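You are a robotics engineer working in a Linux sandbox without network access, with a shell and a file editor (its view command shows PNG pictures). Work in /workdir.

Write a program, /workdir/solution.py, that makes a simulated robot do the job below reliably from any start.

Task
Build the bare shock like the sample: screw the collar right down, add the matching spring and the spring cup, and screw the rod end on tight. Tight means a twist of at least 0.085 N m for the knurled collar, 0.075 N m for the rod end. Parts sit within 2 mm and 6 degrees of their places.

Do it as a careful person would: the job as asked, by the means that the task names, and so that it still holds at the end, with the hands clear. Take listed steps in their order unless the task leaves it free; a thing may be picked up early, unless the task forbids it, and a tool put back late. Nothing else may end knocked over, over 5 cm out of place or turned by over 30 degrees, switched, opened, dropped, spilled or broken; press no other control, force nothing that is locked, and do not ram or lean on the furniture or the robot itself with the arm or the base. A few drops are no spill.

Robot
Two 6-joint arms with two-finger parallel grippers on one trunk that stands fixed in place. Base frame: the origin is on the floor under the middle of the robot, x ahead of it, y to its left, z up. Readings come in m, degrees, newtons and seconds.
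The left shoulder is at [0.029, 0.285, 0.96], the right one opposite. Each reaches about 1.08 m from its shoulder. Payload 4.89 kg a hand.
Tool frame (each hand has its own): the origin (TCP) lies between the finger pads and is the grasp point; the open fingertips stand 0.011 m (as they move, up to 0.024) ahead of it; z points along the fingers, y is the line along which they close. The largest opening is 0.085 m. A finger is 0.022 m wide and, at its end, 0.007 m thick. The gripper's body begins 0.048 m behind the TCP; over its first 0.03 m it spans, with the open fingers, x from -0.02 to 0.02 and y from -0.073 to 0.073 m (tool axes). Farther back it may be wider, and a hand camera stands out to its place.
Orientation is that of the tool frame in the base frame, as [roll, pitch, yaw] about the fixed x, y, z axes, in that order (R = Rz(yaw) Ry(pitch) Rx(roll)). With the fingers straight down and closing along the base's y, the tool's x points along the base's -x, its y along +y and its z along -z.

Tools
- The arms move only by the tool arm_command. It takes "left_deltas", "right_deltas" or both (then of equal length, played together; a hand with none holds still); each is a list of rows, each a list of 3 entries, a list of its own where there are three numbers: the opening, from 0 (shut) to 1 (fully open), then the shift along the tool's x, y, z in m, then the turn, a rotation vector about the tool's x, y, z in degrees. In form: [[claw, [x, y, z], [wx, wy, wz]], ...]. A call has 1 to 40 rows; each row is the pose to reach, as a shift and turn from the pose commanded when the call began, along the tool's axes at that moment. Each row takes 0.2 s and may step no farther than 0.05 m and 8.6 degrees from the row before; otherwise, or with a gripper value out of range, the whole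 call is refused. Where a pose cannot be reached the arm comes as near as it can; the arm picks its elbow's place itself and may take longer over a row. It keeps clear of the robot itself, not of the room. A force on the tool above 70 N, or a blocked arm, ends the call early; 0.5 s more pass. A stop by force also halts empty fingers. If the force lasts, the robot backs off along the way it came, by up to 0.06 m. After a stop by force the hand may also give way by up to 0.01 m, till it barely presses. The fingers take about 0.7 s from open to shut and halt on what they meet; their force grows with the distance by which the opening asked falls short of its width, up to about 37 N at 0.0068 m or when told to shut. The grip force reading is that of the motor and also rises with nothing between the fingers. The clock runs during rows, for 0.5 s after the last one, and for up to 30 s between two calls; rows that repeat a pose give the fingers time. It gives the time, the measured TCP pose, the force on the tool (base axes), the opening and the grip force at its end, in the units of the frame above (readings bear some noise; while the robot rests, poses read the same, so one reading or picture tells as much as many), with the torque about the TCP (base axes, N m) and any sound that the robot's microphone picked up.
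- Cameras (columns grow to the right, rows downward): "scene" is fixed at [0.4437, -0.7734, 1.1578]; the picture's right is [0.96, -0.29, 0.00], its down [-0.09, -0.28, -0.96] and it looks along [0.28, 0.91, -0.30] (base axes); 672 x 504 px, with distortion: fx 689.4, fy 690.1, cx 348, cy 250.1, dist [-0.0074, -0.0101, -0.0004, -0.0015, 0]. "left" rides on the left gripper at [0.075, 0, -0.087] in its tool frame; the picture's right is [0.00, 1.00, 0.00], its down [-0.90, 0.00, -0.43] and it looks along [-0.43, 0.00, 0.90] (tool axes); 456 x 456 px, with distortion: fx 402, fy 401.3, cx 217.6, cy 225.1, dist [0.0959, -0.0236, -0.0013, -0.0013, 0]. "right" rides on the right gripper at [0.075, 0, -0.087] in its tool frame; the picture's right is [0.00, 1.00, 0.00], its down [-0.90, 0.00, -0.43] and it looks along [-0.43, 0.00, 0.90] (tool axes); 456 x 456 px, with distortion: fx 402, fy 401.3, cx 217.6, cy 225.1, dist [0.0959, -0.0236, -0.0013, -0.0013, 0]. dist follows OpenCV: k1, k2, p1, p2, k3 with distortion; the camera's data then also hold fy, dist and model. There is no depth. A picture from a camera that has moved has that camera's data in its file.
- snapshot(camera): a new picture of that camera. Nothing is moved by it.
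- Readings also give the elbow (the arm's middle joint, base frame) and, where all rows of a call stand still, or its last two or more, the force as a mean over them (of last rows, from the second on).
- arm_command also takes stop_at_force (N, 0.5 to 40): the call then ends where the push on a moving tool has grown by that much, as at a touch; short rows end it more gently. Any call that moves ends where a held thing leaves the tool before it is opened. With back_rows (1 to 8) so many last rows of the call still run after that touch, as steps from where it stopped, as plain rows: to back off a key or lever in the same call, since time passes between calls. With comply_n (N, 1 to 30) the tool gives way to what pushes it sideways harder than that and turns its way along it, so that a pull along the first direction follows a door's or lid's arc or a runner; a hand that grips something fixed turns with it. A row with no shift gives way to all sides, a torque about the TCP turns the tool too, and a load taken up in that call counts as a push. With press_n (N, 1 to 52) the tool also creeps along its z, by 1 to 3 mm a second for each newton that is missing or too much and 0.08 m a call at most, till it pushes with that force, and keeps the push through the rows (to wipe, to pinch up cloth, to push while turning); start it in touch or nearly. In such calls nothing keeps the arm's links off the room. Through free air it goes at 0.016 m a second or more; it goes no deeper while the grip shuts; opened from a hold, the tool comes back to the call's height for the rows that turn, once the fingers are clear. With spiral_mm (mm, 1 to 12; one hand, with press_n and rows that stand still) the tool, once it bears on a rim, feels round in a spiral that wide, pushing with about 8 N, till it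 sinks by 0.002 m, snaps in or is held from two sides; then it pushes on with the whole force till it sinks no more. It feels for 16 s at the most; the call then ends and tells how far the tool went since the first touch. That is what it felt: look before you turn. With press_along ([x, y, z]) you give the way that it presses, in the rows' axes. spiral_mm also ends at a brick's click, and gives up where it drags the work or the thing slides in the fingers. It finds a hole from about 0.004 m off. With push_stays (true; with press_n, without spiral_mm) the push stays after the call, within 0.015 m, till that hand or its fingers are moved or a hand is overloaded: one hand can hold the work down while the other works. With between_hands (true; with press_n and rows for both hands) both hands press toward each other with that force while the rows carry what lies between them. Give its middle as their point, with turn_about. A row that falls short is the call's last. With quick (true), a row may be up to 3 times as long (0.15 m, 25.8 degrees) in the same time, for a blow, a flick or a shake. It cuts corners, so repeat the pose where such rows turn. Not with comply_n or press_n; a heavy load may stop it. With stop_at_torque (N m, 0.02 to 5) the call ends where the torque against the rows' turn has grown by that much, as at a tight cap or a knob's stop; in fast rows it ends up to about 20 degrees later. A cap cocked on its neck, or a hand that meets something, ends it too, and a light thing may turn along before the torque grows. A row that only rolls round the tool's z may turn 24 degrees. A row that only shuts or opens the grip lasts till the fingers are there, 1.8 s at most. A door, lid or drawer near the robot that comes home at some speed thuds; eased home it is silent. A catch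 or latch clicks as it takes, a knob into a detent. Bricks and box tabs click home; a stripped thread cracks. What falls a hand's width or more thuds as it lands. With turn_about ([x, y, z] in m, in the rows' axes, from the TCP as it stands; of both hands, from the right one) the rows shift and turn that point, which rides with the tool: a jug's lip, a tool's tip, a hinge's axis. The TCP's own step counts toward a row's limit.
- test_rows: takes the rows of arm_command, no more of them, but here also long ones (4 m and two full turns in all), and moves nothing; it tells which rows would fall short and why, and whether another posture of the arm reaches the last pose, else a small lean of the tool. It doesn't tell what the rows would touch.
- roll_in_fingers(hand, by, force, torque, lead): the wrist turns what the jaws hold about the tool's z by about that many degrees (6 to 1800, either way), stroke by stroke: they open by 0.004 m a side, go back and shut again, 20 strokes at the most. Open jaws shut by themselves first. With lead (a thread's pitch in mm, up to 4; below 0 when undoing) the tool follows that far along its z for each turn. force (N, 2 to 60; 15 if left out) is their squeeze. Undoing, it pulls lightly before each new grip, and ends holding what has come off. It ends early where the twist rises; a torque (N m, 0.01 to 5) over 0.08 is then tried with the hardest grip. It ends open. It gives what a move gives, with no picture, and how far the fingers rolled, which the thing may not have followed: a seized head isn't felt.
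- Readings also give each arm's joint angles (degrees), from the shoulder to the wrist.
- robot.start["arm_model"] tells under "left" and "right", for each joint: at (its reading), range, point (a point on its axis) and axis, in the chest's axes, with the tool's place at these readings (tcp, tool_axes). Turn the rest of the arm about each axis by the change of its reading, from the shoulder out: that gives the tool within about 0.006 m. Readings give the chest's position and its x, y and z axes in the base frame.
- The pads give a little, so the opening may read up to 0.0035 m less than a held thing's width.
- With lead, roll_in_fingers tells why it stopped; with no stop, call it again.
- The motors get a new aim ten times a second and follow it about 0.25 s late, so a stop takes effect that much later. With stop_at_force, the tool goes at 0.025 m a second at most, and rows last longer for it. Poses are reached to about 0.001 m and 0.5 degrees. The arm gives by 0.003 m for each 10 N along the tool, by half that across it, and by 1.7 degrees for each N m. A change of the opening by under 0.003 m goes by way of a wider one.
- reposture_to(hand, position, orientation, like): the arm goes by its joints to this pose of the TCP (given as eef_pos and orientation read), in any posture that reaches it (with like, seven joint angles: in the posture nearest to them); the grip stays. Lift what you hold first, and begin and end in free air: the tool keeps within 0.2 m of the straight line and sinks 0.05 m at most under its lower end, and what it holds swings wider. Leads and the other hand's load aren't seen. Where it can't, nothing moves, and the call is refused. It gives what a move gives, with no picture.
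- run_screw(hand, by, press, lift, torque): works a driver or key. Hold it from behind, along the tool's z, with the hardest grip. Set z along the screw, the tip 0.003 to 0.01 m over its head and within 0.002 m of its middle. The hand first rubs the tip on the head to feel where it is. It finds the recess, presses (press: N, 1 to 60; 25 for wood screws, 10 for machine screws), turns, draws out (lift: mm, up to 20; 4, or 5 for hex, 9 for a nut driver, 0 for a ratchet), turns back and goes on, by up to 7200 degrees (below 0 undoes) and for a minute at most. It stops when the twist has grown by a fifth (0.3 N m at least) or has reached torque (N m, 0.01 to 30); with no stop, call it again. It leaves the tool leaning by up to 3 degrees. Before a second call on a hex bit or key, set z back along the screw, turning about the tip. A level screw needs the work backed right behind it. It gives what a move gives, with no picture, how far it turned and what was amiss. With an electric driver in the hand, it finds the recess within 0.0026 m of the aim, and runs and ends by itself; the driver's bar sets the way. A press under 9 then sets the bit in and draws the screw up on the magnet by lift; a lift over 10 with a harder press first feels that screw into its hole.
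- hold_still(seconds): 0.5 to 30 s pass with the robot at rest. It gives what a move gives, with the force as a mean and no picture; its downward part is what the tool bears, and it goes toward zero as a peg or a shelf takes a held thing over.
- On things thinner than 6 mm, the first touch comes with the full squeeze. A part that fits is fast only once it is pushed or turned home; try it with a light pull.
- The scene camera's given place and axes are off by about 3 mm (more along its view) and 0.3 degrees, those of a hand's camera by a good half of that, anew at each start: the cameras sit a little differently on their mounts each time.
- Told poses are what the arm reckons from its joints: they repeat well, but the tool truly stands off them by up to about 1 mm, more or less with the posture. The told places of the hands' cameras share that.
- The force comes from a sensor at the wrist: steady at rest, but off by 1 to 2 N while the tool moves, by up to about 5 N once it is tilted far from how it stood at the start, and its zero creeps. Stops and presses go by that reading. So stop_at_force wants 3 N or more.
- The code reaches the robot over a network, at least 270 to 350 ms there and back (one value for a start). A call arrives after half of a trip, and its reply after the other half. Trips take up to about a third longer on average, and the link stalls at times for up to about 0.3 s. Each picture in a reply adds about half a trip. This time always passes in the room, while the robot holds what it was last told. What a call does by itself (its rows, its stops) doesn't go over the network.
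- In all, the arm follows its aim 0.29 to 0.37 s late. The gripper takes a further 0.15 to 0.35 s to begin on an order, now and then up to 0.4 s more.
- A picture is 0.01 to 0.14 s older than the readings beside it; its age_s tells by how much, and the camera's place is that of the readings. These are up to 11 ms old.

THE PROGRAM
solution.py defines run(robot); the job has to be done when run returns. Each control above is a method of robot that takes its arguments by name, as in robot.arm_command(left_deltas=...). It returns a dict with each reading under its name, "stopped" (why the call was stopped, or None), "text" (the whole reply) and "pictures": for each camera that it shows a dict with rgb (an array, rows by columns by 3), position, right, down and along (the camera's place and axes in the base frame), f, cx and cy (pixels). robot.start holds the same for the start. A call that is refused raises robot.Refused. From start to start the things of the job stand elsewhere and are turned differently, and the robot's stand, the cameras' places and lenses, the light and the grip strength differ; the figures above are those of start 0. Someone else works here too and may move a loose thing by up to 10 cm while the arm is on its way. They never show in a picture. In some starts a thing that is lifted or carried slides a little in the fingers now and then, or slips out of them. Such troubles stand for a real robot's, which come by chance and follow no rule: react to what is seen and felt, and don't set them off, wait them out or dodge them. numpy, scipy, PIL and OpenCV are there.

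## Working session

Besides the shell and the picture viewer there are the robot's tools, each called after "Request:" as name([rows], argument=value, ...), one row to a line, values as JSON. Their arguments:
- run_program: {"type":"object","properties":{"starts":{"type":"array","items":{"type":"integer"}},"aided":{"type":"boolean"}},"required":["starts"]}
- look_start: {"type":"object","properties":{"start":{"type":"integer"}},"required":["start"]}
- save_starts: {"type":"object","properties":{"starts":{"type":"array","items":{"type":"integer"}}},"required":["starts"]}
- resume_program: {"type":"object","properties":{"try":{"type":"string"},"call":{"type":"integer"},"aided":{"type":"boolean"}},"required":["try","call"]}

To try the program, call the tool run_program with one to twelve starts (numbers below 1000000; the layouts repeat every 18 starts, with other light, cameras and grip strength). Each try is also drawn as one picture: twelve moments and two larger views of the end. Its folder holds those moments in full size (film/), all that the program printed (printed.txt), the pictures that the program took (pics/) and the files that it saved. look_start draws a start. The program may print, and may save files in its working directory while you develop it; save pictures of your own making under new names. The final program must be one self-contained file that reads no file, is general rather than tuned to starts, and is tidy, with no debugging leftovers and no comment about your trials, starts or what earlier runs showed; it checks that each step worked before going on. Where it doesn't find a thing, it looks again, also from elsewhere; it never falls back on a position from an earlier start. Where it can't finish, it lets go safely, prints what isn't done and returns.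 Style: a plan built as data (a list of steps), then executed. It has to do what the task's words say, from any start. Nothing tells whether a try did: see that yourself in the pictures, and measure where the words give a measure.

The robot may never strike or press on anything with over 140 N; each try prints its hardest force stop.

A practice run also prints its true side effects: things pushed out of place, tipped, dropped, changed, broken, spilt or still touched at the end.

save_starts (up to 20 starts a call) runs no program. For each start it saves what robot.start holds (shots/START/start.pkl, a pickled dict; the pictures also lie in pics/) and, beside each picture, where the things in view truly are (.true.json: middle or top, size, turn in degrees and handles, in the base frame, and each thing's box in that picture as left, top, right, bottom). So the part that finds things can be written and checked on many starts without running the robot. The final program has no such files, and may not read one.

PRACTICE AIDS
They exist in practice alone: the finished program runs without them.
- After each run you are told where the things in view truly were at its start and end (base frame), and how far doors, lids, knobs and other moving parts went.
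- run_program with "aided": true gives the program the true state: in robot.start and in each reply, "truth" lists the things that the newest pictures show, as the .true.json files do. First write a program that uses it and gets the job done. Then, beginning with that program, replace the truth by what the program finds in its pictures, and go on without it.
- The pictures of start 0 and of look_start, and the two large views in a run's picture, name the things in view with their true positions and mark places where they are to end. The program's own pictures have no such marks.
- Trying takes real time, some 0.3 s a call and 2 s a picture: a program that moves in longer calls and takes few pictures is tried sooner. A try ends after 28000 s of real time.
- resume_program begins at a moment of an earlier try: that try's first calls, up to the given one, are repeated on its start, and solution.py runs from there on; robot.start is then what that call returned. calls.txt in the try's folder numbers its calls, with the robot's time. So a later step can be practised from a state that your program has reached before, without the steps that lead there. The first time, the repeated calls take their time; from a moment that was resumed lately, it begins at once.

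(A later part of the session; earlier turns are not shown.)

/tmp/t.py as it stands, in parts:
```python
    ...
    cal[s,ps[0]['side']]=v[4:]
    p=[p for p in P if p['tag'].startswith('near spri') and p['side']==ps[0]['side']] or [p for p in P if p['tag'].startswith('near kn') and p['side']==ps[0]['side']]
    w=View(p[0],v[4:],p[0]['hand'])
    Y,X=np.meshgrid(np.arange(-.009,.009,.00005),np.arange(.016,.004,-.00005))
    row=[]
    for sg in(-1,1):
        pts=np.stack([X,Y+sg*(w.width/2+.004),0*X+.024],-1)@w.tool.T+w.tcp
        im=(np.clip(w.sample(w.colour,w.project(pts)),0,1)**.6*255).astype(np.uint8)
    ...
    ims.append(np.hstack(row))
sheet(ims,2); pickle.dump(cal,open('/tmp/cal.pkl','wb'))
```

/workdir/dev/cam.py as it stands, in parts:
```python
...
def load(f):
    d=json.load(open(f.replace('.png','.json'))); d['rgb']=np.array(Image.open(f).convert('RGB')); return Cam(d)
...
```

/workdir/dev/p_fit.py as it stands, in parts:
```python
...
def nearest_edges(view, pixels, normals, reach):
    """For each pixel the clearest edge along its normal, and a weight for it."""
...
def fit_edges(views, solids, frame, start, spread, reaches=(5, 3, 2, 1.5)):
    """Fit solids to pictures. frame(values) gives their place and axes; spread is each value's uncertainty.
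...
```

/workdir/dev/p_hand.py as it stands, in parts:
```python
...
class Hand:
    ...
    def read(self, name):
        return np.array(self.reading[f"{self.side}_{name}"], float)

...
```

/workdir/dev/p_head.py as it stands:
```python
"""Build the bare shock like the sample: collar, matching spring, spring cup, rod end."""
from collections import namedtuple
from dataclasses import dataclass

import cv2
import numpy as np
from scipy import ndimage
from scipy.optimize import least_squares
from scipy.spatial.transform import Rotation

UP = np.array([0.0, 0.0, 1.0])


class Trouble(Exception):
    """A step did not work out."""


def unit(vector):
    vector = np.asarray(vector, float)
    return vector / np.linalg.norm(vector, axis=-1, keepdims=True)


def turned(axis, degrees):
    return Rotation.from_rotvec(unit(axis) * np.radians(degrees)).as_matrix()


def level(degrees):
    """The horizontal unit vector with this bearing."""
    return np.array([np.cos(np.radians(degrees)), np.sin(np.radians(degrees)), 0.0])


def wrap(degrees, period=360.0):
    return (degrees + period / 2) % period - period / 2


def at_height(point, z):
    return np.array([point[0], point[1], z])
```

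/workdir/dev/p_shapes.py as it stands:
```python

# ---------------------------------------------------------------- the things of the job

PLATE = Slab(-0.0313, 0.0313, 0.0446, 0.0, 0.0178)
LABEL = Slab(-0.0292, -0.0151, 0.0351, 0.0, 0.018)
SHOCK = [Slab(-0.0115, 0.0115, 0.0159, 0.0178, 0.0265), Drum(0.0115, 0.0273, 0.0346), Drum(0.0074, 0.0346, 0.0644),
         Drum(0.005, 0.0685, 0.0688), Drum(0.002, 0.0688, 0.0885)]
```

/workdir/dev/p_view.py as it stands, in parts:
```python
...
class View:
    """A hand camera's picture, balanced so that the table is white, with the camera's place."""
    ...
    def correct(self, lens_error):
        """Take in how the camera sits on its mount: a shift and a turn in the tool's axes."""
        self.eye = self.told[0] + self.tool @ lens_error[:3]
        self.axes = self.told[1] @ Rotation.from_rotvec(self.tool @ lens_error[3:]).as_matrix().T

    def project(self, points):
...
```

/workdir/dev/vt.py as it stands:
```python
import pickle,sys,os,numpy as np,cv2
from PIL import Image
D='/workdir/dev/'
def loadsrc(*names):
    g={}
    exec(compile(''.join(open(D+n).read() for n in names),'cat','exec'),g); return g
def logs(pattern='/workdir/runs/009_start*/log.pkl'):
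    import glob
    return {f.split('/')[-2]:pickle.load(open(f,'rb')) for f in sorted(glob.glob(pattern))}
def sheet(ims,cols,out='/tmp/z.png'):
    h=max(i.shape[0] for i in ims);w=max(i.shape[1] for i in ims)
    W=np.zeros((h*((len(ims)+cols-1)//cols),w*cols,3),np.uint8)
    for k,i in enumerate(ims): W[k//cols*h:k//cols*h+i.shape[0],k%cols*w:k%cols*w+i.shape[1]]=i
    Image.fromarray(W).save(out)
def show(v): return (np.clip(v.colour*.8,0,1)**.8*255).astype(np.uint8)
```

View /tmp/z.png

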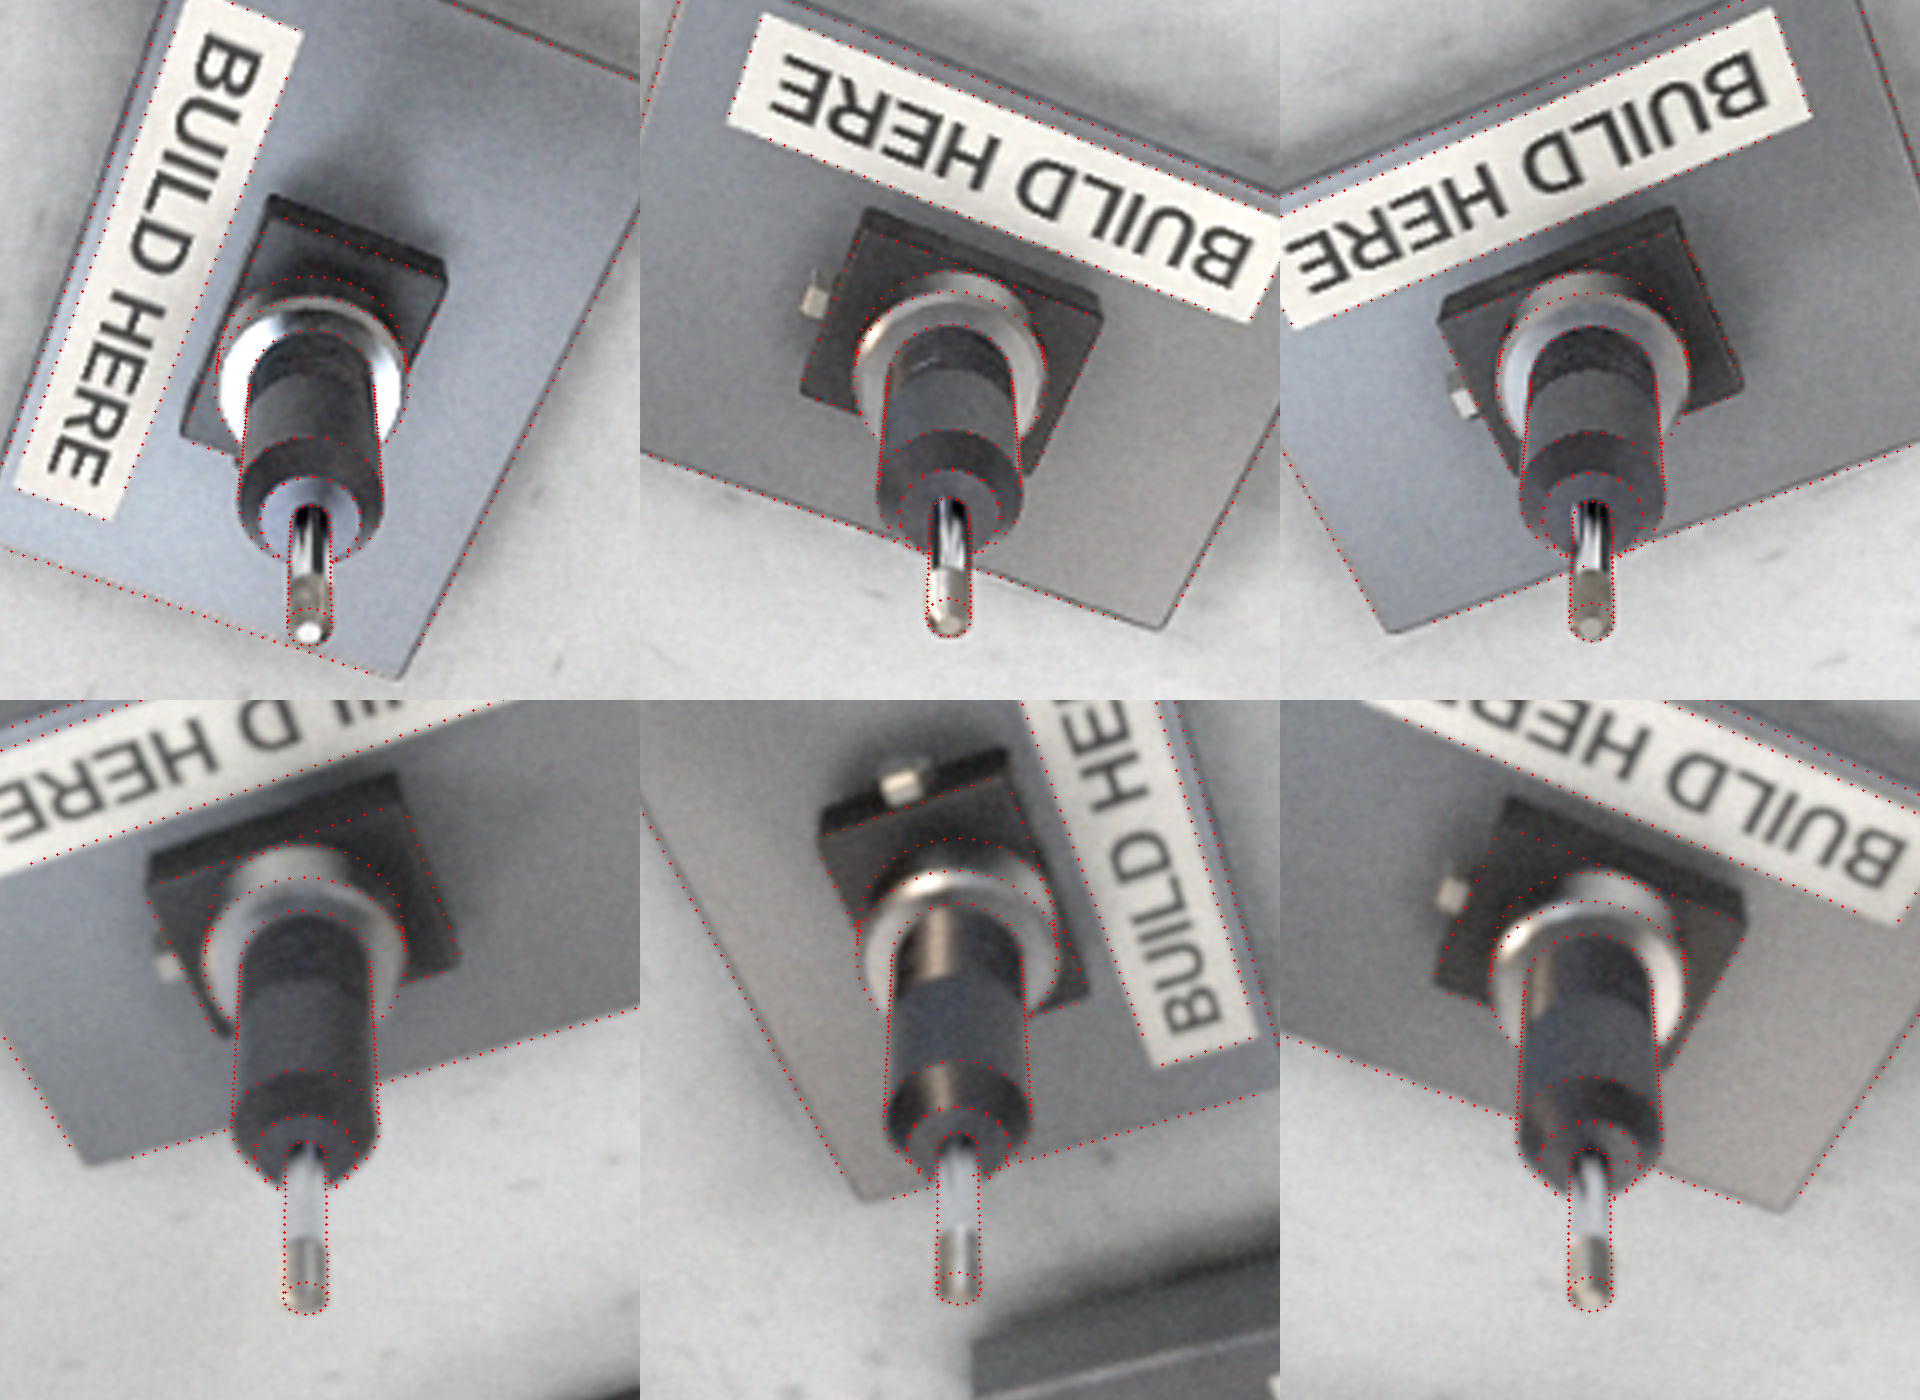

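```bash
cd /workdir; python3 - <<'E'
s=open('/tmp/t.py').read()
a=s.index("    p=[p for p in P if p['tag'].startswith('near spri')"); b=s.index("    Y,X=")
s=s[:a]+"    w=vs[2]; w.correct(v[4:])\n"+s[b:]
s=s.replace("np.arange(.016,.004,-.00005)","np.arange(.012,.002,-.00005)").replace("0*X+.024","0*X+.021").replace("sheet(ims,2)","sheet([cv2.resize(i,None,fx=.75,fy=.75) for i in ims],2)")
open('/tmp/t.py','w').write(s)
E
python3 /tmp/t.py
```

```text
009_start20 left [-0.29  0.2  -0.02] -0.05 [-0.15  0.13  0.59] [-0.    0.04  0.02] 0.87
009_start21 right [ 1.32 -1.32  0.01] 0.01 [-0.63 -1.54 -0.99] [-0.07 -0.    0.03] 0.87
009_start23 left [-0.46  0.36 -0.03] -0.05 [ 0.39 -0.38 -1.69] [ 0.1  -0.05  0.01] 0.83
009_start24 right [ 0.65 -0.49  0.75] -0.31 [ 0.4  -0.72 -3.17] [-0.06 -0.07  0.11] 0.81
009_start27 left [ 0.12 -0.8  -0.08] -0.0 [ 1.52 -1.06 -2.46] [ 0.03 -0.11  0.01] 0.79
009_start29 right [-0.36 -0.48 -0.18] 0.26 [ 0.81  1.22 -6.41] [-0.04 -0.24 -0.01] 0.65
009_start31 right [-0.63 -0.47  0.  ] -0.03 [-1.05 -0.27 -0.12] [ 0.02  0.04 -0.03] 0.85
009_start33 left [-0.17  0.17 -0.06] -0.13 [-1.17 -1.05 -1.4 ] [-0.04  0.17 -0.  ] 0.86
```

View /tmp/z.png

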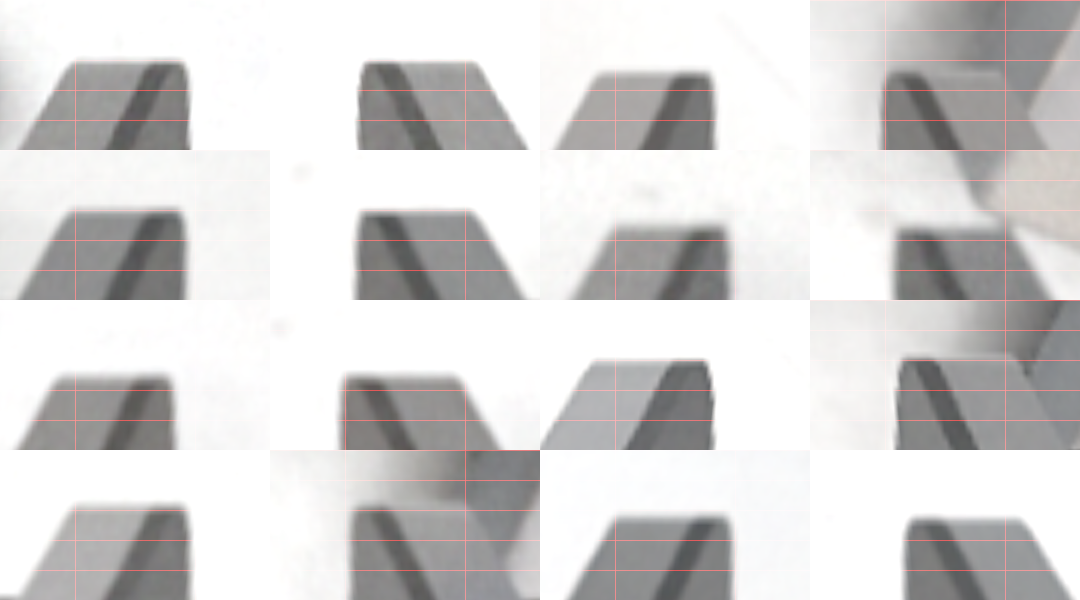

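```bash
cd /workdir; cat > /tmp/t.py <<'E'
import sys,time; sys.path.insert(0,'/workdir/dev')
from vt import *
g=loadsrc('p_head.py','p_hand.py','p_view.py','p_fit.py','p_shapes.py'); globals().update(g)
L=logs(); ims=[]; cal=pickle.load(open('/tmp/cal.pkl','rb'))
for s,i in (('009_start20',7),('009_start20',3),('009_start20',0)):
    p=L[s][i]; w=View(p,cal[s,p['side']],p['hand']); print(w.width)
    im=cv2.resize((np.clip(w.colour*1.6,0,1)**.7*255).astype(np.uint8),None,fx=4,fy=4,interpolation=cv2.INTER_CUBIC)
    tip=np.interp(w.width,[.035,.06,.085],[.024,.021,.011]);h=w.width/2
    for x in(-.011,.011):
      for y in (h,h+.007):
        if x<0 and y>h: continue
        px=w.project(w.tcp+np.array([[x,-y,z] for z in np.arange(tip,tip-.038,-.002)])@w.tool.T)
        for a in px: cv2.circle(im,tuple(np.round((a+.5)*4-.5).astype(int)),2,(255,0,0),-1)
    c=int(w.project(w.tcp+w.tool@[0,-h-.004,0])[0]*4); ims.append(im[1000:,max(0,c-300):max(0,c-300)+520])
sheet(ims,3)
E
python3 /tmp/t.py
```

```text
0.0324
0.0605
0.0851
```

View /tmp/z.png

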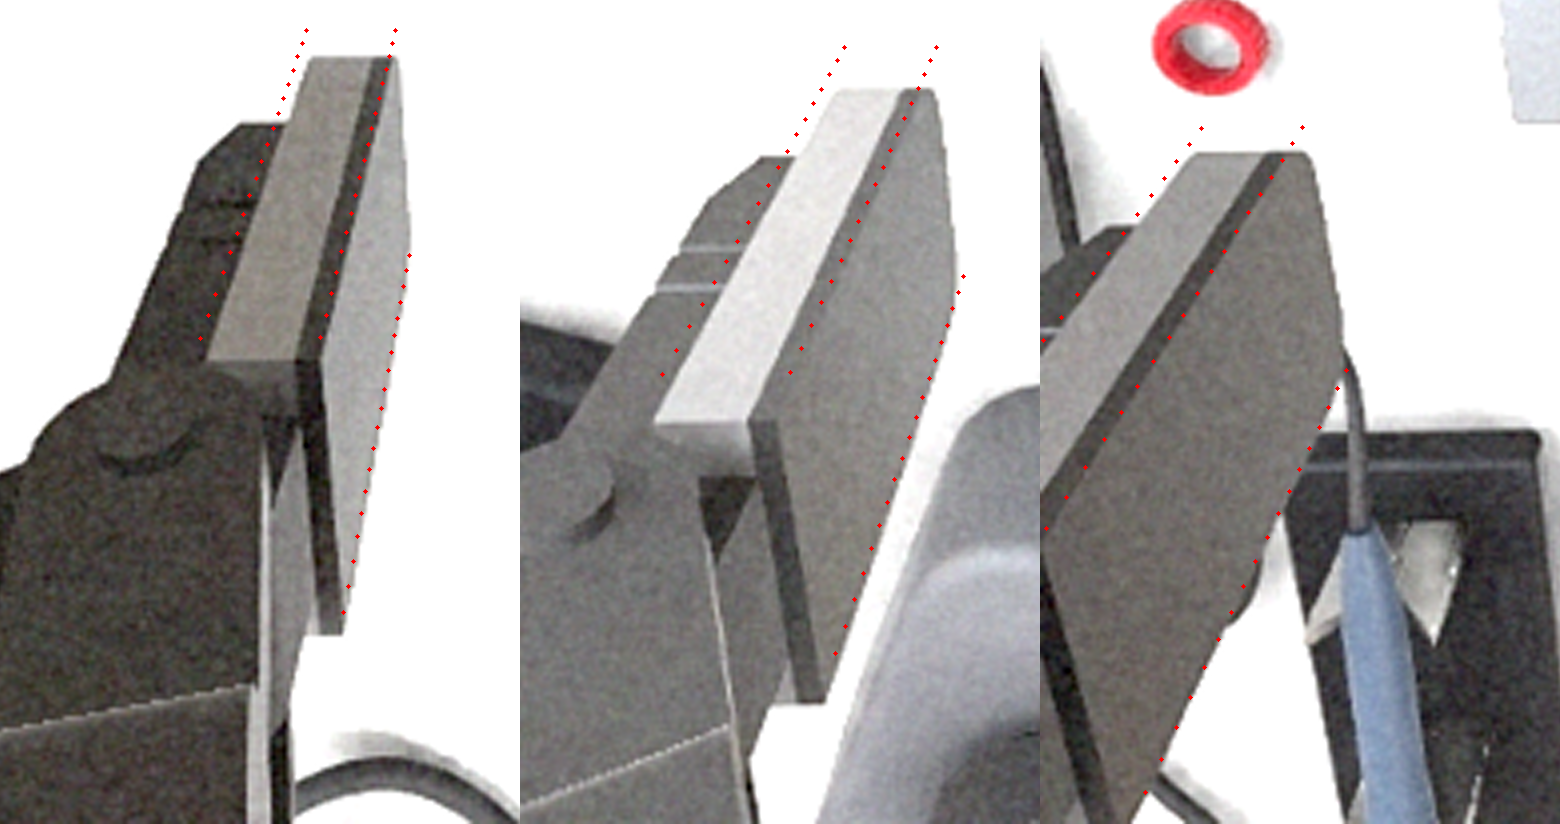

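```bash
cd /workdir; cat > dev/dimf.py <<'E'
import sys,time; sys.path.insert(0,'/workdir/dev')
from vt import *
g=loadsrc('p_head.py','p_hand.py','p_view.py','p_fit.py','p_shapes.py'); globals().update(g)
L=logs(); cal=pickle.load(open('/tmp/cal.pkl','rb')); np.set_printoptions(precision=2,suppress=True,linewidth=200)
names='hx t st len rc dh0 dh1 dh2 tip0 tip1 tip2 tl0 tl1 tl2'.split()
d0=np.array([11,6.6,1.2,37.5,1.5,0,0,0,23,20,10,0,0,0.])
def seg(d,w):
    k=0 if w<.04 else 1 if w<.07 else 2
    hx,t,st,ln,rc=d[:5]*1e-3; h=w/2+d[5+k]*1e-3; tip=d[8+k]*1e-3; tl=d[11+k]*.01
    S=[((hx,t,-.006),(hx,t,-.034),14),((hx,st,-.006),(hx,st,-.034),14),((-hx,0,-.007),(-hx,0,-.035),20),((-.006,0,0),(.006,0,0),10),
       ((hx,.0015,-rc),(hx,.0055,-rc),10),((hx,.002,-ln),(hx,.0055,-ln),8),((-hx,.0007,-ln),(-hx,.002,-ln),4)]
    P=[];W=[];O=[]
    for sg in(-1,1):
      for j,(a,b,n) in enumerate(S):
        p=np.linspace(a,b,n); p[:,1]=(p[:,1]+h+tl*(p[:,2]+.02))*sg; p[:,2]+=tip; P.append(p); W.append(np.tile(unit(p[-1]-p[0]),(n,1))); O+=[j]*n
    return np.vstack(P),np.vstack(W),np.array(O)
G=[]
for (s,side),c in cal.items():
    ps=[p for p in L[s] if p['side']==side and p['tag'][:4] in('over','stan','near')]
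    G.append((s,[View(p,c,p['hand']) for p in ps],c))
sp=np.array([.002,.0017,.003,.003,.003,.003]); n=len(d0)
x=np.r_[d0,np.concatenate([c/sp for _,_,c in G])]; x0=x.copy()
for it,reach in enumerate((6,5,4,3,2,2,1.5,1.5)):
    M=[]
    for k,(s,vs,c) in enumerate(G):
        for w in vs:
            w.correct(x[n+6*k:n+6*k+6]*sp); P,W,O=seg(x[:n],w.width)
            px=w.project(w.tcp+P@w.tool.T); al=w.project(w.tcp+(P+W*2e-4)@w.tool.T)-px; nr=unit(al[:,::-1]*[1,-1])
            tg,cl=nearest_edges(w,px,nr,reach); cl=cl*(px.min(1)>3)*(px.max(1)<452)
            if it<3: cl=cl*np.isin(O,(2,3,4,6))
            M.append((k,w,nr,tg,cl,O))
    def res(x,only=None):
        o=[]
        for k,w,nr,tg,cl,O in M:
            w.correct(x[n+6*k:n+6*k+6]*sp); o.append(np.sum((w.project(w.tcp+seg(x[:n],w.width)[0]@w.tool.T)-tg)*nr,1))
        return np.concatenate(o)
    cl=np.concatenate([m[4] for m in M]); own=np.concatenate([m[5] for m in M])
    r=res(x); J=np.stack([(res(x+e*.01)-r)/.01 for e in np.eye(len(x))],1)
    pr=np.r_[np.full(n,.5),np.tile([16,12,25,9,9,9],len(G))]; pr[0]=100
    for _ in range(5):
        r=res(x); Wt=J.T*cl/(1+(r/(.3*reach))**2); x-=np.linalg.solve(Wt@J+np.diag(pr),Wt@r+pr*(x-x0))
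r=res(x); print(dict(zip(names,x[:n].round(2).tolist())))
for j in range(7): m=(own==j)&(cl>0); print(j,np.mean(cl[own==j]).round(2),np.median(np.abs(r[m])).round(2),np.mean(np.abs(r[m])<.9).round(2))
for k,(s,vs,c) in enumerate(G):
    v=x[n+6*k:n+6*k+6]*sp; print(s,v[:3]*1e3,np.degrees(v[3:]),'diff',(v-c)[:3]*1e3,np.degrees(v-c)[3:])
    i=0;o=[]
    for m in M:
        N=len(m[4])
        if m[0]==k:
            A=J[i:i+N,n+6*k:n+6*k+3]; Wt=A.T*m[4]/(1+(r[i:i+N]/.5)**2); o.append((round(m[1].width*1e3),*(np.linalg.solve(Wt@A+np.eye(3),Wt@r[i:i+N])*sp[:3]*1e3).round(2).tolist()))
        i+=N
    print('    ',o)
E
python3 dev/dimf.py
```

```text
{'hx': 11.04, 't': 6.63, 'st': 1.54, 'len': 37.41, 'rc': 3.49, 'dh0': 0.15, 'dh1': 0.09, 'dh2': 0.39, 'tip0': 23.91, 'tip1': 19.34, 'tip2': 11.51, 'tl0': 0.04, 'tl1': -0.0, 'tl2': -0.21}
0 0.8 0.41 0.74
1 0.84 0.36 0.77
2 0.82 0.48 0.73
3 0.88 0.49 0.74
4 0.94 0.42 0.78
5 0.72 0.37 0.8
6 0.79 0.44 0.75
009_start20 [ 0.06 -0.29  0.41] [-0.01  0.05  0.01] diff [ 0.21 -0.42 -0.18] [-0.01  0.01 -0.01]
     [(85, 0.22, 0.14, -0.02), (60, 0.32, -0.27, -0.26), (60, -0.12, -0.04, -0.07), (60, 0.42, -0.17, -0.48), (30, -0.11, 0.06, 0.02), (32, -0.05, 0.01, -0.17), (26, 0.3, 0.03, -0.17)]
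009_start21 [ 0.71 -1.29 -1.64] [-0.08  0.01  0.03] diff [ 1.35  0.25 -0.65] [-0.    0.01  0.  ]
     [(85, -0.02, 0.03, -0.59), (60, 0.33, 0.23, -0.59), (60, 0.38, -0.22, -0.27), (60, 0.08, -0.24, -0.05), (33, 0.27, 0.1, -0.66), (33, 0.0, -0.23, 0.13), (26, 0.47, -0.06, -0.58)]
009_start23 [ 0.1  -0.49 -1.34] [ 0.06 -0.06  0.04] diff [-0.3  -0.12  0.36] [-0.03 -0.01  0.02]
     [(85, -0.0, 0.04, 0.0), (60, 0.02, -0.2, -0.14), (60, 0.2, 0.14, 0.03), (60, 0.01, -0.02, -0.01)]
009_start24 [ 1.75 -0.61 -3.73] [-0.   -0.03  0.05] diff [ 1.35  0.11 -0.57] [ 0.06  0.04 -0.07]
     [(85, 0.04, -0.0, -0.08), (60, -0.16, 0.11, 0.17), (60, -0.03, -0.29, 0.02), (60, 0.23, 0.15, -0.08), (33, -0.24, -0.03, -0.24)]
009_start27 [ 2.13 -0.46 -2.26] [ 0.02 -0.1  -0.03] diff [0.61 0.59 0.21] [-0.01  0.01 -0.04]
     [(85, -0.01, -0.04, 0.14), (60, -0.1, 0.36, 0.13), (60, 0.32, -0.22, -0.16), (60, -0.34, -0.18, 0.35), (30, -0.2, 0.29, 0.42), (32, 0.24, 0.04, -0.44)]
009_start29 [-0.33  1.41 -5.44] [-0.04 -0.24 -0.03] diff [-1.13  0.19  0.96] [ 0.   -0.01 -0.02]
     [(85, -0.02, -0.06, 0.04), (60, 0.61, 0.01, -0.45), (60, -0.04, 0.06, -0.04), (60, 0.24, -0.04, -0.78), (33, -0.5, 0.06, 0.63), (30, -0.25, -0.04, 0.28), (26, -0.62, 0.14, 0.62)]
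009_start31 [-0.95 -0.22 -0.8 ] [ 0.04  0.01 -0.07] diff [ 0.09  0.05 -0.68] [ 0.03 -0.03 -0.04]
     [(85, 0.32, -0.2, -0.43), (60, -0.15, -0.11, 0.03), (60, 0.08, 0.08, -0.1), (60, -0.04, 0.04, 0.04), (33, 0.35, -0.14, -0.49), (30, 0.4, 0.05, -0.32), (32, -0.22, 0.07, -0.17), (26, -0.05, -0.31, 0.18)]
009_start33 [-1.35 -1.32 -1.16] [-0.05  0.21  0.03] diff [-0.19 -0.27  0.23] [-0.01  0.04  0.03]
     [(85, -0.25, 0.23, 0.18), (60, 0.19, -0.1, -0.24), (60, -0.06, 0.03, 0.08), (60, -0.2, 0.16, -0.21), (33, 0.21, -0.12, -0.38), (30, -0.22, -0.07, 0.3), (32, 0.11, 0.21, 0.05), (26, -0.29, -0.16, 0.64)]
```

```bash
cd /workdir; cat > /tmp/t.py <<'E'
import sys,time; sys.path.insert(0,'/workdir/dev')
from vt import *
from scipy.spatial.transform import Rotation
np.set_printoptions(precision=2,suppress=True,linewidth=200)
L=logs()
def rel(p,tcp,tool):
    M=np.array([p['right'],p['down'],p['along']])@tool
    N=np.array([[0,1,0],[-np.cos(.445),0,-np.sin(.445)],[-np.sin(.445),0,np.cos(.445)]])
    return np.r_[(p['position']-tcp)@tool*1e3,np.degrees(Rotation.from_matrix(N.T@M).as_rotvec())]
for s,P in L.items():
  for side in('left','right'):
    A=np.array([rel(p,*p['hand'][:2]) for p in P if p['side']==side]); print(s,side,len(A),A.mean(0),A.std(0),P[0]['f'],P[0]['cx'])
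for k in range(0,18,3):
    S=pickle.load(open(f'/workdir/shots/{k}/start.pkl','rb'))
    print([rel(S['pictures'][h],np.array(S[h+'_eef_pos']),Rotation.from_euler('xyz',S[h+'_orientation'],degrees=True).as_matrix()) for h in('left','right')])
E
python3 /tmp/t.py
```

```text
009_start20 left 11 [ 75.43   0.29 -87.67  -0.05  -0.01   0.07] [0.21 0.25 0.12 0.01 0.03 0.02] 402.0 217.6
009_start20 right 2 [ 74.63  -0.74 -86.06  -0.03  -0.09   0.04] [0.23 0.01 0.16 0.03 0.02 0.02] 402.0 217.6
009_start21 left 2 [ 75.43   0.36 -87.6   -0.01   0.02   0.07] [0.17 0.34 0.   0.03 0.01 0.04] 402.0 217.6
009_start21 right 11 [ 74.67  -0.39 -86.2    0.03   0.     0.07] [0.25 0.29 0.21 0.04 0.02 0.03] 402.0 217.6
009_start23 left 4 [ 75.43   0.28 -87.66  -0.06   0.03   0.04] [0.11 0.27 0.05 0.06 0.03 0.03] 402.0 217.6
009_start23 right 9 [ 74.62  -0.47 -86.05  -0.07  -0.     0.04] [0.13 0.16 0.18 0.03 0.04 0.03] 402.0 217.6
009_start24 left 8 [ 75.39  -0.21 -87.64   0.03  -0.05  -0.01] [0.13 0.22 0.18 0.01 0.02 0.02] 402.0 217.6
009_start24 right 5 [ 74.66  -0.03 -85.96   0.03  -0.01  -0.03] [0.15 0.44 0.14 0.04 0.02 0.02] 402.0 217.6
009_start27 left 8 [ 74.95  -0.34 -87.53  -0.06   0.     0.06] [0.2  0.19 0.14 0.03 0.04 0.03] 402.0 217.6
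009_start27 right 5 [ 75.31   0.45 -86.33  -0.07  -0.03   0.07] [0.17 0.19 0.27 0.04 0.03 0.01] 402.0 217.6
009_start29 left 4 [ 75.03  -0.43 -87.72  -0.01   0.01   0.02] [0.15 0.12 0.23 0.02 0.05 0.03] 402.0 217.6
009_start29 right 9 [ 75.05   0.77 -85.88  -0.02   0.     0.04] [0.44 0.25 0.26 0.05 0.02 0.03] 402.0 217.6
009_start31 left 1 [ 74.7   -0.1  -87.5   -0.08  -0.02   0.04] [0. 0. 0. 0. 0. 0.] 402.0 217.6
009_start31 right 12 [ 75.75  -0.09 -85.94  -0.03  -0.02   0.04] [0.18 0.36 0.18 0.03 0.05 0.03] 402.0 217.6
009_start33 left 12 [ 75.4    0.35 -87.7    0.01   0.07  -0.02] [0.15 0.17 0.18 0.05 0.03 0.03] 402.0 217.6
009_start33 right 1 [ 74.4   -0.9  -85.8    0.03   0.07  -0.01] [0. 0. 0. 0. 0. 0.] 402.0 217.6
[array([ 75.3 ,   0.5 , -87.7 ,  -0.04,  -0.02,  -0.02]), array([ 74.35,  -0.3 , -86.13,  -0.01,  -0.07,  -0.01])]
[array([ 75.6 ,   0.3 , -87.7 ,  -0.06,  -0.04,  -0.08]), array([ 74.25,  -0.35, -85.93,   0.  ,  -0.05,  -0.06])]
[array([ 75.5 ,  -0.33, -87.9 ,   0.05,  -0.11,   0.03]), array([ 74.6 ,   0.9 , -85.9 ,   0.03,  -0.13,  -0.01])]
[array([ 74.6 ,  -0.13, -87.5 ,   0.09,  -0.01,   0.  ]), array([ 75.5 ,   0.2 , -86.2 ,   0.12,  -0.02,  -0.08])]
[array([ 74.5 ,   0.3 , -87.6 ,  -0.02,  -0.03,  -0.07]), array([ 75.7 ,  -0.55, -85.9 ,  -0.02,   0.02,  -0.02])]
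[array([ 75.1 ,   0.5 , -87.6 ,   0.09,  -0.02,   0.01]), array([ 74.4 ,   0.2 , -86.1 ,   0.15,  -0.01,   0.02])]
```

```bash
cd /workdir; cat > /tmp/t.py <<'E'
import sys,time; sys.path.insert(0,'/workdir/dev')
from vt import *
from scipy.spatial.transform import Rotation
np.set_printoptions(precision=2,suppress=True,linewidth=200)
L=logs()
for s in ('009_start20','009_start29','009_start31'):
  for p in L[s]:
    tcp,tool,w=p['hand']; d=p['position']-tcp-tool@[.075,0,-.0868]
    print(s[-2:],p['side'][0],p['tag'][:9].ljust(9),'hd %4.0f'%np.degrees(np.arctan2(-tool[0,1],tool[1,1])),tcp,'world',d*1e3,'tool',d@tool*1e3)
E
python3 /tmp/t.py
```

```text
20 l over      hd    0 [0.77 0.12 0.99] world [-0.4  0.7  0.7] tool [ 0.4  0.7 -0.7]
20 r over      hd   -0 [ 0.77 -0.07  0.99] world [ 0.6  -0.75 -0.9 ] tool [-0.6  -0.75  0.9 ]
20 l stand     hd  -68 [0.88 0.07 0.86] world [-0.02  0.6   0.77] tool [ 0.56  0.2  -0.77]
20 l stand     hd   22 [0.88 0.07 0.86] world [-0.11  0.42  1.07] tool [-0.05  0.43 -1.07]
20 l stand     hd  -23 [0.88 0.07 0.86] world [-0.33  0.48  1.03] tool [ 0.49  0.31 -1.03]
20 r near knur hd   24 [ 0.89 -0.05  0.82] world [ 0.46 -0.59 -0.58] tool [-0.15 -0.73  0.59]
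20 l near blue hd  -24 [0.8  0.09 0.82] world [-0.06  0.66  0.94] tool [ 0.32  0.58 -0.94]
20 l near spri hd  -30 [0.77 0.   0.82] world [0.03 0.53 0.86] tool [ 0.24  0.47 -0.86]
20 l grip spri hd  -30 [0.77 0.   0.77] world [-0.27  0.43  0.96] tool [ 0.45  0.23 -0.96]
20 l held spri hd  -30 [0.77 0.   0.79] world [-0.27  0.63  0.66] tool [ 0.55  0.4  -0.66]
20 l near rod  hd  -70 [ 0.81 -0.01  0.82] world [-0.27  0.27  0.87] tool [ 0.35 -0.16 -0.87]
20 l grip rod  hd  -70 [ 0.81 -0.01  0.77] world [-0.17  0.67  0.87] tool [ 0.69  0.07 -0.87]
20 l held rod  hd  -70 [ 0.81 -0.01  0.79] world [-0.27  0.67  0.87] tool [ 0.72 -0.02 -0.87]
29 l over      hd   -0 [0.77 0.12 0.99] world [-0.15 -0.63  0.67] tool [ 0.15 -0.63 -0.67]
29 r over      hd    0 [ 0.77 -0.07  0.99] world [-0.65  0.35 -0.93] tool [0.65 0.35 0.93]
29 r stand     hd  -19 [ 0.88 -0.03  0.86] world [-0.55  0.88 -0.83] tool [0.81 0.65 0.83]
29 r stand     hd   70 [ 0.88 -0.03  0.86] world [-0.96  0.96 -0.63] tool [-0.58  1.23  0.62]
29 r stand     hd   26 [ 0.88 -0.03  0.86] world [-0.44  0.38 -0.7 ] tool [0.23 0.53 0.7 ]
29 r near knur hd   27 [ 0.77 -0.06  0.82] world [-0.43  0.77 -0.6 ] tool [0.04 0.88 0.6 ]
29 r near blue hd   24 [ 0.77 -0.1   0.82] world [-0.43  0.58 -1.13] tool [0.15 0.71 1.13]
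29 l near spri hd  -24 [0.77 0.1  0.82] world [-0.31 -0.24  0.84] tool [ 0.19 -0.35 -0.84]
29 l grip spri hd  -24 [0.77 0.1  0.77] world [ 0.   -0.43  1.29] tool [-0.18 -0.39 -1.29]
29 l held spri hd  -24 [0.77 0.1  0.79] world [-0.1  -0.33  0.89] tool [-0.05 -0.34 -0.9 ]
29 r near rod  hd   53 [ 0.82 -0.08  0.82] world [-0.66  0.77 -1.26] tool [-0.22  0.99  1.26]
29 r grip rod  hd   53 [ 0.82 -0.08  0.77] world [-0.34  0.68 -1.36] tool [-0.34  0.68  1.36]
29 r held rod  hd   53 [ 0.82 -0.08  0.79] world [-0.56  0.77 -0.86] tool [-0.28  0.91  0.86]
31 l over      hd    0 [0.77 0.12 0.99] world [ 0.3 -0.1  0.7] tool [-0.3 -0.1 -0.7]
31 r over      hd    0 [ 0.77 -0.07  0.99] world [-0.7 -0.7 -0.9] tool [ 0.7 -0.7  0.9]
31 r stand     hd  -19 [ 0.88 -0.03  0.86] world [-0.75 -0.13 -0.96] tool [ 0.66 -0.37  0.96]
31 r stand     hd   70 [ 0.88 -0.03  0.86] world [-0.63 -0.16 -1.07] tool [0.36 0.54 1.07]
31 r stand     hd   25 [ 0.88 -0.03  0.86] world [-0.65 -0.23 -0.9 ] tool [0.69 0.07 0.9 ]
31 r near knur hd   20 [ 0.86 -0.14  0.82] world [-0.92 -0.5  -0.76] tool [ 1.03 -0.16  0.76]
31 r near blue hd   31 [0.76 0.   0.82] world [-0.8  -0.39 -0.6 ] tool [0.89 0.08 0.6 ]
31 r near spri hd   27 [ 0.75 -0.07  0.82] world [-0.48 -0.23 -0.5 ] tool [0.54 0.01 0.5 ]
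31 r grip spri hd   27 [ 0.75 -0.07  0.77] world [-0.88 -0.15 -1.1 ] tool [0.85 0.27 1.1 ]
31 r held spri hd   27 [ 0.75 -0.07  0.79] world [-0.98 -0.15 -0.8 ] tool [0.94 0.32 0.8 ]
31 r near rod  hd  -19 [ 0.81 -0.11  0.82] world [-0.84 -0.15 -0.77] tool [ 0.75 -0.42  0.77]
31 r grip rod  hd  -19 [ 0.81 -0.11  0.77] world [-0.84 -0.25 -1.07] tool [ 0.72 -0.51  1.07]
31 r held rod  hd  -19 [ 0.81 -0.11  0.79] world [-0.94  0.05 -0.87] tool [ 0.91 -0.26  0.87]
```

```bash
cd /workdir
cat > /tmp/t.py <<'E'
import sys,time; sys.path.insert(0,'/workdir/dev')
from vt import *
g=loadsrc('p_head.py','p_hand.py','p_view.py','p_fit.py','p_shapes.py'); globals().update(g)
L=logs(); STAND=[PLATE,LABEL]+SHOCK
np.set_printoptions(precision=2,suppress=True,linewidth=200)
N=np.array([[0,1,0],[-np.cos(.445),0,-np.sin(.445)],[-np.sin(.445),0,np.cos(.445)]]); LN=np.array([.075,0,-.0868])
for mode in('told','read','readpos','mean'):
  sc=[];cal={}
  for s,P in L.items():
    ps=[p for p in P if p['tag']=='stand']; side=ps[0]['side']
    off=np.mean([p['position']-p['hand'][0]-p['hand'][1]@LN for p in P if p['side']==side],0)
    vs=[View(p,np.zeros(6),p['hand']) for p in ps]
    for w in vs:
        if mode=='told': w.told=(w.told[0]-off,w.told[1])
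        if mode=='read': w.told=(w.tcp+w.tool@LN,N@w.tool.T)
        if mode=='readpos': w.told=(w.tcp+w.told[1].T@N@LN,w.told[1])
        if mode=='mean': w.told=((w.tcp+w.told[1].T@N@LN+w.told[0]-off)/2,w.told[1])
    T=np.array(ps[0]['truth']['shock stand']['centre']);T[2]=.74
    def frame(v):
        for w in vs: w.correct(v[4:])
        return v[:3],turned(UP,v[3])
    v,q=fit_edges(vs,STAND,frame,[*T,0,0,0,0,0,0,0],[.005,.005,.0005,3,.002,.0017,.003,.003,.003,.003],(8,5,3,2,1.5))
    frame(v); cal[s,side]=v[4:]
    e=[fit_edges([w],STAND,lambda u:(at_height(u,v[2]),turned(UP,u[2])),[v[0],v[1],v[3]],[.003,.003,3])[0][:2]-v[:2] for w in vs]
    sc.append(np.std(e,0)*1e3)
    if mode=='read': print(s,side,(v[:3]-T)*1e3,round(v[3],2),v[4:7]*1e3,np.degrees(v[7:]),round(q,2))
  print(mode,np.mean(sc,0),np.array(sc).mean(1))
  if mode=='told': pickle.dump(cal,open('/tmp/cal.pkl','wb'))
E
python3 /tmp/t.py
python3 - <<'E'
s=open('/workdir/dev/dimf.py').read()
s=s.replace("sp=np.array([.002,.0017","""N=np.array([[0,1,0],[-np.cos(.445),0,-np.sin(.445)],[-np.sin(.445),0,np.cos(.445)]]); LN=np.array([.075,0,-.0868])
for _,vs,_ in G:
    for w in vs: w.told=(w.tcp+w.tool@LN,N@w.tool.T)
sp=np.array([.002,.0017""",1).replace("        N=len(m[4])","        N=len(m[4])")
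open('/workdir/dev/dimf.py','w').write(s)
E
python3 dev/dimf.py
```

```text
told [0.07 0.07] [0.08 0.04 0.03 0.09 0.07 0.1  0.09 0.06]
009_start20 left [-0.29 -0.23  0.03] -0.06 [-0.16  0.27 -0.28] [ 0.09  0.13 -0.01] 0.89
009_start21 right [ 0.59 -1.22 -0.03] -0.07 [-0.32 -1.67 -0.34] [-0.12  0.    0.02] 0.87
009_start23 left [-0.21  0.55 -0.04] -0.08 [ 0.54  0.15 -2.43] [ 0.15 -0.05  0.01] 0.83
009_start24 right [-0.08 -0.68 -0.3 ] -0.27 [ 0.91 -0.71 -1.51] [-0.11 -0.02  0.07] 0.81
009_start27 left [-0.09  0.14 -0.05] -0.1 [ 2.1  -1.01 -3.41] [-0.01 -0.12  0.01] 0.81
009_start29 right [ 0.02 -0.14 -0.07] 0.06 [-0.68  1.57 -5.12] [-0.25 -0.16 -0.04] 0.88
009_start31 right [-0.01  0.02  0.03] -0.06 [-1.12 -0.05  0.83] [ 0.02  0.1  -0.04] 0.85
009_start33 left [-0.24  0.06 -0.06] -0.16 [-0.55 -0.9  -2.51] [-0.09  0.05  0.04] 0.84
read [0.07 0.08] [0.04 0.06 0.06 0.03 0.06 0.1  0.12 0.12]
readpos [0.07 0.09] [0.02 0.07 0.09 0.04 0.06 0.1  0.12 0.11]
mean [0.05 0.05] [0.04 0.03 0.06 0.03 0.03 0.05 0.1  0.05]
{'hx': 10.99, 't': 6.61, 'st': 1.53, 'len': 37.37, 'rc': 3.52, 'dh0': 0.08, 'dh1': 0.01, 'dh2': 0.15, 'tip0': 23.52, 'tip1': 18.97, 'tip2': 11.03, 'tl0': -0.1, 'tl1': -0.07, 'tl2': -0.1}
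0 0.95 0.17 0.97
1 1.0 0.12 0.96
2 0.92 0.17 0.96
3 0.98 0.16 0.98
4 1.0 0.12 0.94
5 0.83 0.19 0.89
6 0.84 0.21 0.88
009_start20 [-0.03  0.23 -0.17] [ 0.02  0.04 -0.  ] diff [0.12 0.11 0.1 ] [ 0.02 -0.   -0.02]
     [(85, 0.09, 0.0, -0.05), (60, -0.02, -0.0, 0.01), (60, -0.03, 0.0, 0.0), (60, -0.02, -0.0, 0.0), (30, -0.16, -0.0, 0.24), (32, -0.11, 0.0, 0.08), (26, 0.18, -0.01, 0.18)]
009_start21 [-0.32 -1.37 -0.37] [-0.05 -0.03 -0.01] diff [0.32 0.17 0.04] [ 0.02 -0.03 -0.04]
     [(85, -0.0, 0.01, 0.16), (60, 0.02, -0.01, -0.02), (60, 0.03, -0.01, -0.03), (60, 0.03, 0.01, -0.02), (33, -0.19, 0.0, 0.1), (33, -0.36, -0.0, 0.39), (26, 0.31, -0.01, -0.19)]
009_start23 [ 0.13 -0.27 -2.27] [ 0.1  -0.06 -0.02] diff [-0.25  0.11  0.24] [ 0.   -0.01 -0.04]
     [(85, -0.02, 0.01, 0.03), (60, 0.01, -0.01, -0.02), (60, 0.03, 0.0, -0.02), (60, 0.0, -0.01, -0.01)]
009_start24 [ 1.02 -0.71 -2.79] [-0.02 -0.    0.07] diff [ 0.44 -0.01 -0.25] [ 0.03  0.07 -0.05]
     [(85, 0.08, 0.02, -0.1), (60, -0.05, -0.02, 0.09), (60, -0.03, -0.0, 0.06), (60, -0.04, -0.0, 0.06), (33, -0.05, 0.01, -0.01)]
009_start27 [ 1.86 -0.81 -3.3 ] [ 0.03 -0.11  0.  ] diff [ 0.36  0.25 -0.13] [-0.01 -0.   -0.01]
     [(85, -0.03, 0.02, 0.03), (60, -0.01, -0.01, -0.01), (60, 0.01, -0.0, -0.0), (60, -0.01, -0.0, -0.01), (30, -0.14, -0.0, 0.33), (32, 0.35, -0.01, -0.46)]
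009_start29 [-0.31  1.94 -4.71] [-0.13 -0.12 -0.04] diff [0.03 0.22 0.35] [ 0.07 -0.   -0.03]
     [(85, -0.04, 0.01, 0.02), (60, 0.38, 0.02, -0.46), (60, -0.16, 0.0, 0.19), (60, 0.39, 0.02, -0.46), (33, -0.21, -0.01, 0.12), (30, 0.02, -0.01, 0.05), (26, -0.09, -0.0, 0.39)]
009_start31 [-0.55 -0.13  0.15] [ 0.1   0.02 -0.08] diff [ 0.5   0.14 -0.56] [ 0.08 -0.02 -0.05]
     [(85, -0.02, 0.02, 0.01), (60, 0.34, -0.0, -0.39), (60, -0.13, 0.0, 0.14), (60, -0.12, 0.01, 0.15), (33, 0.15, -0.0, -0.32), (30, 0.14, -0.01, -0.05), (32, -0.07, 0.0, 0.01), (26, 0.08, -0.01, 0.3)]
009_start33 [-1.32 -1.18 -2.17] [-0.08  0.21 -0.03] diff [-0.15 -0.13  0.1 ] [-0.04  0.04 -0.03]
     [(85, -0.0, 0.01, -0.03), (60, -0.01, -0.0, 0.01), (60, -0.0, 0.0, 0.02), (60, -0.01, -0.01, 0.01), (33, 0.16, 0.01, -0.28), (30, -0.27, 0.0, 0.5), (32, 0.04, -0.01, -0.07), (26, 0.09, -0.0, 0.31)]
```

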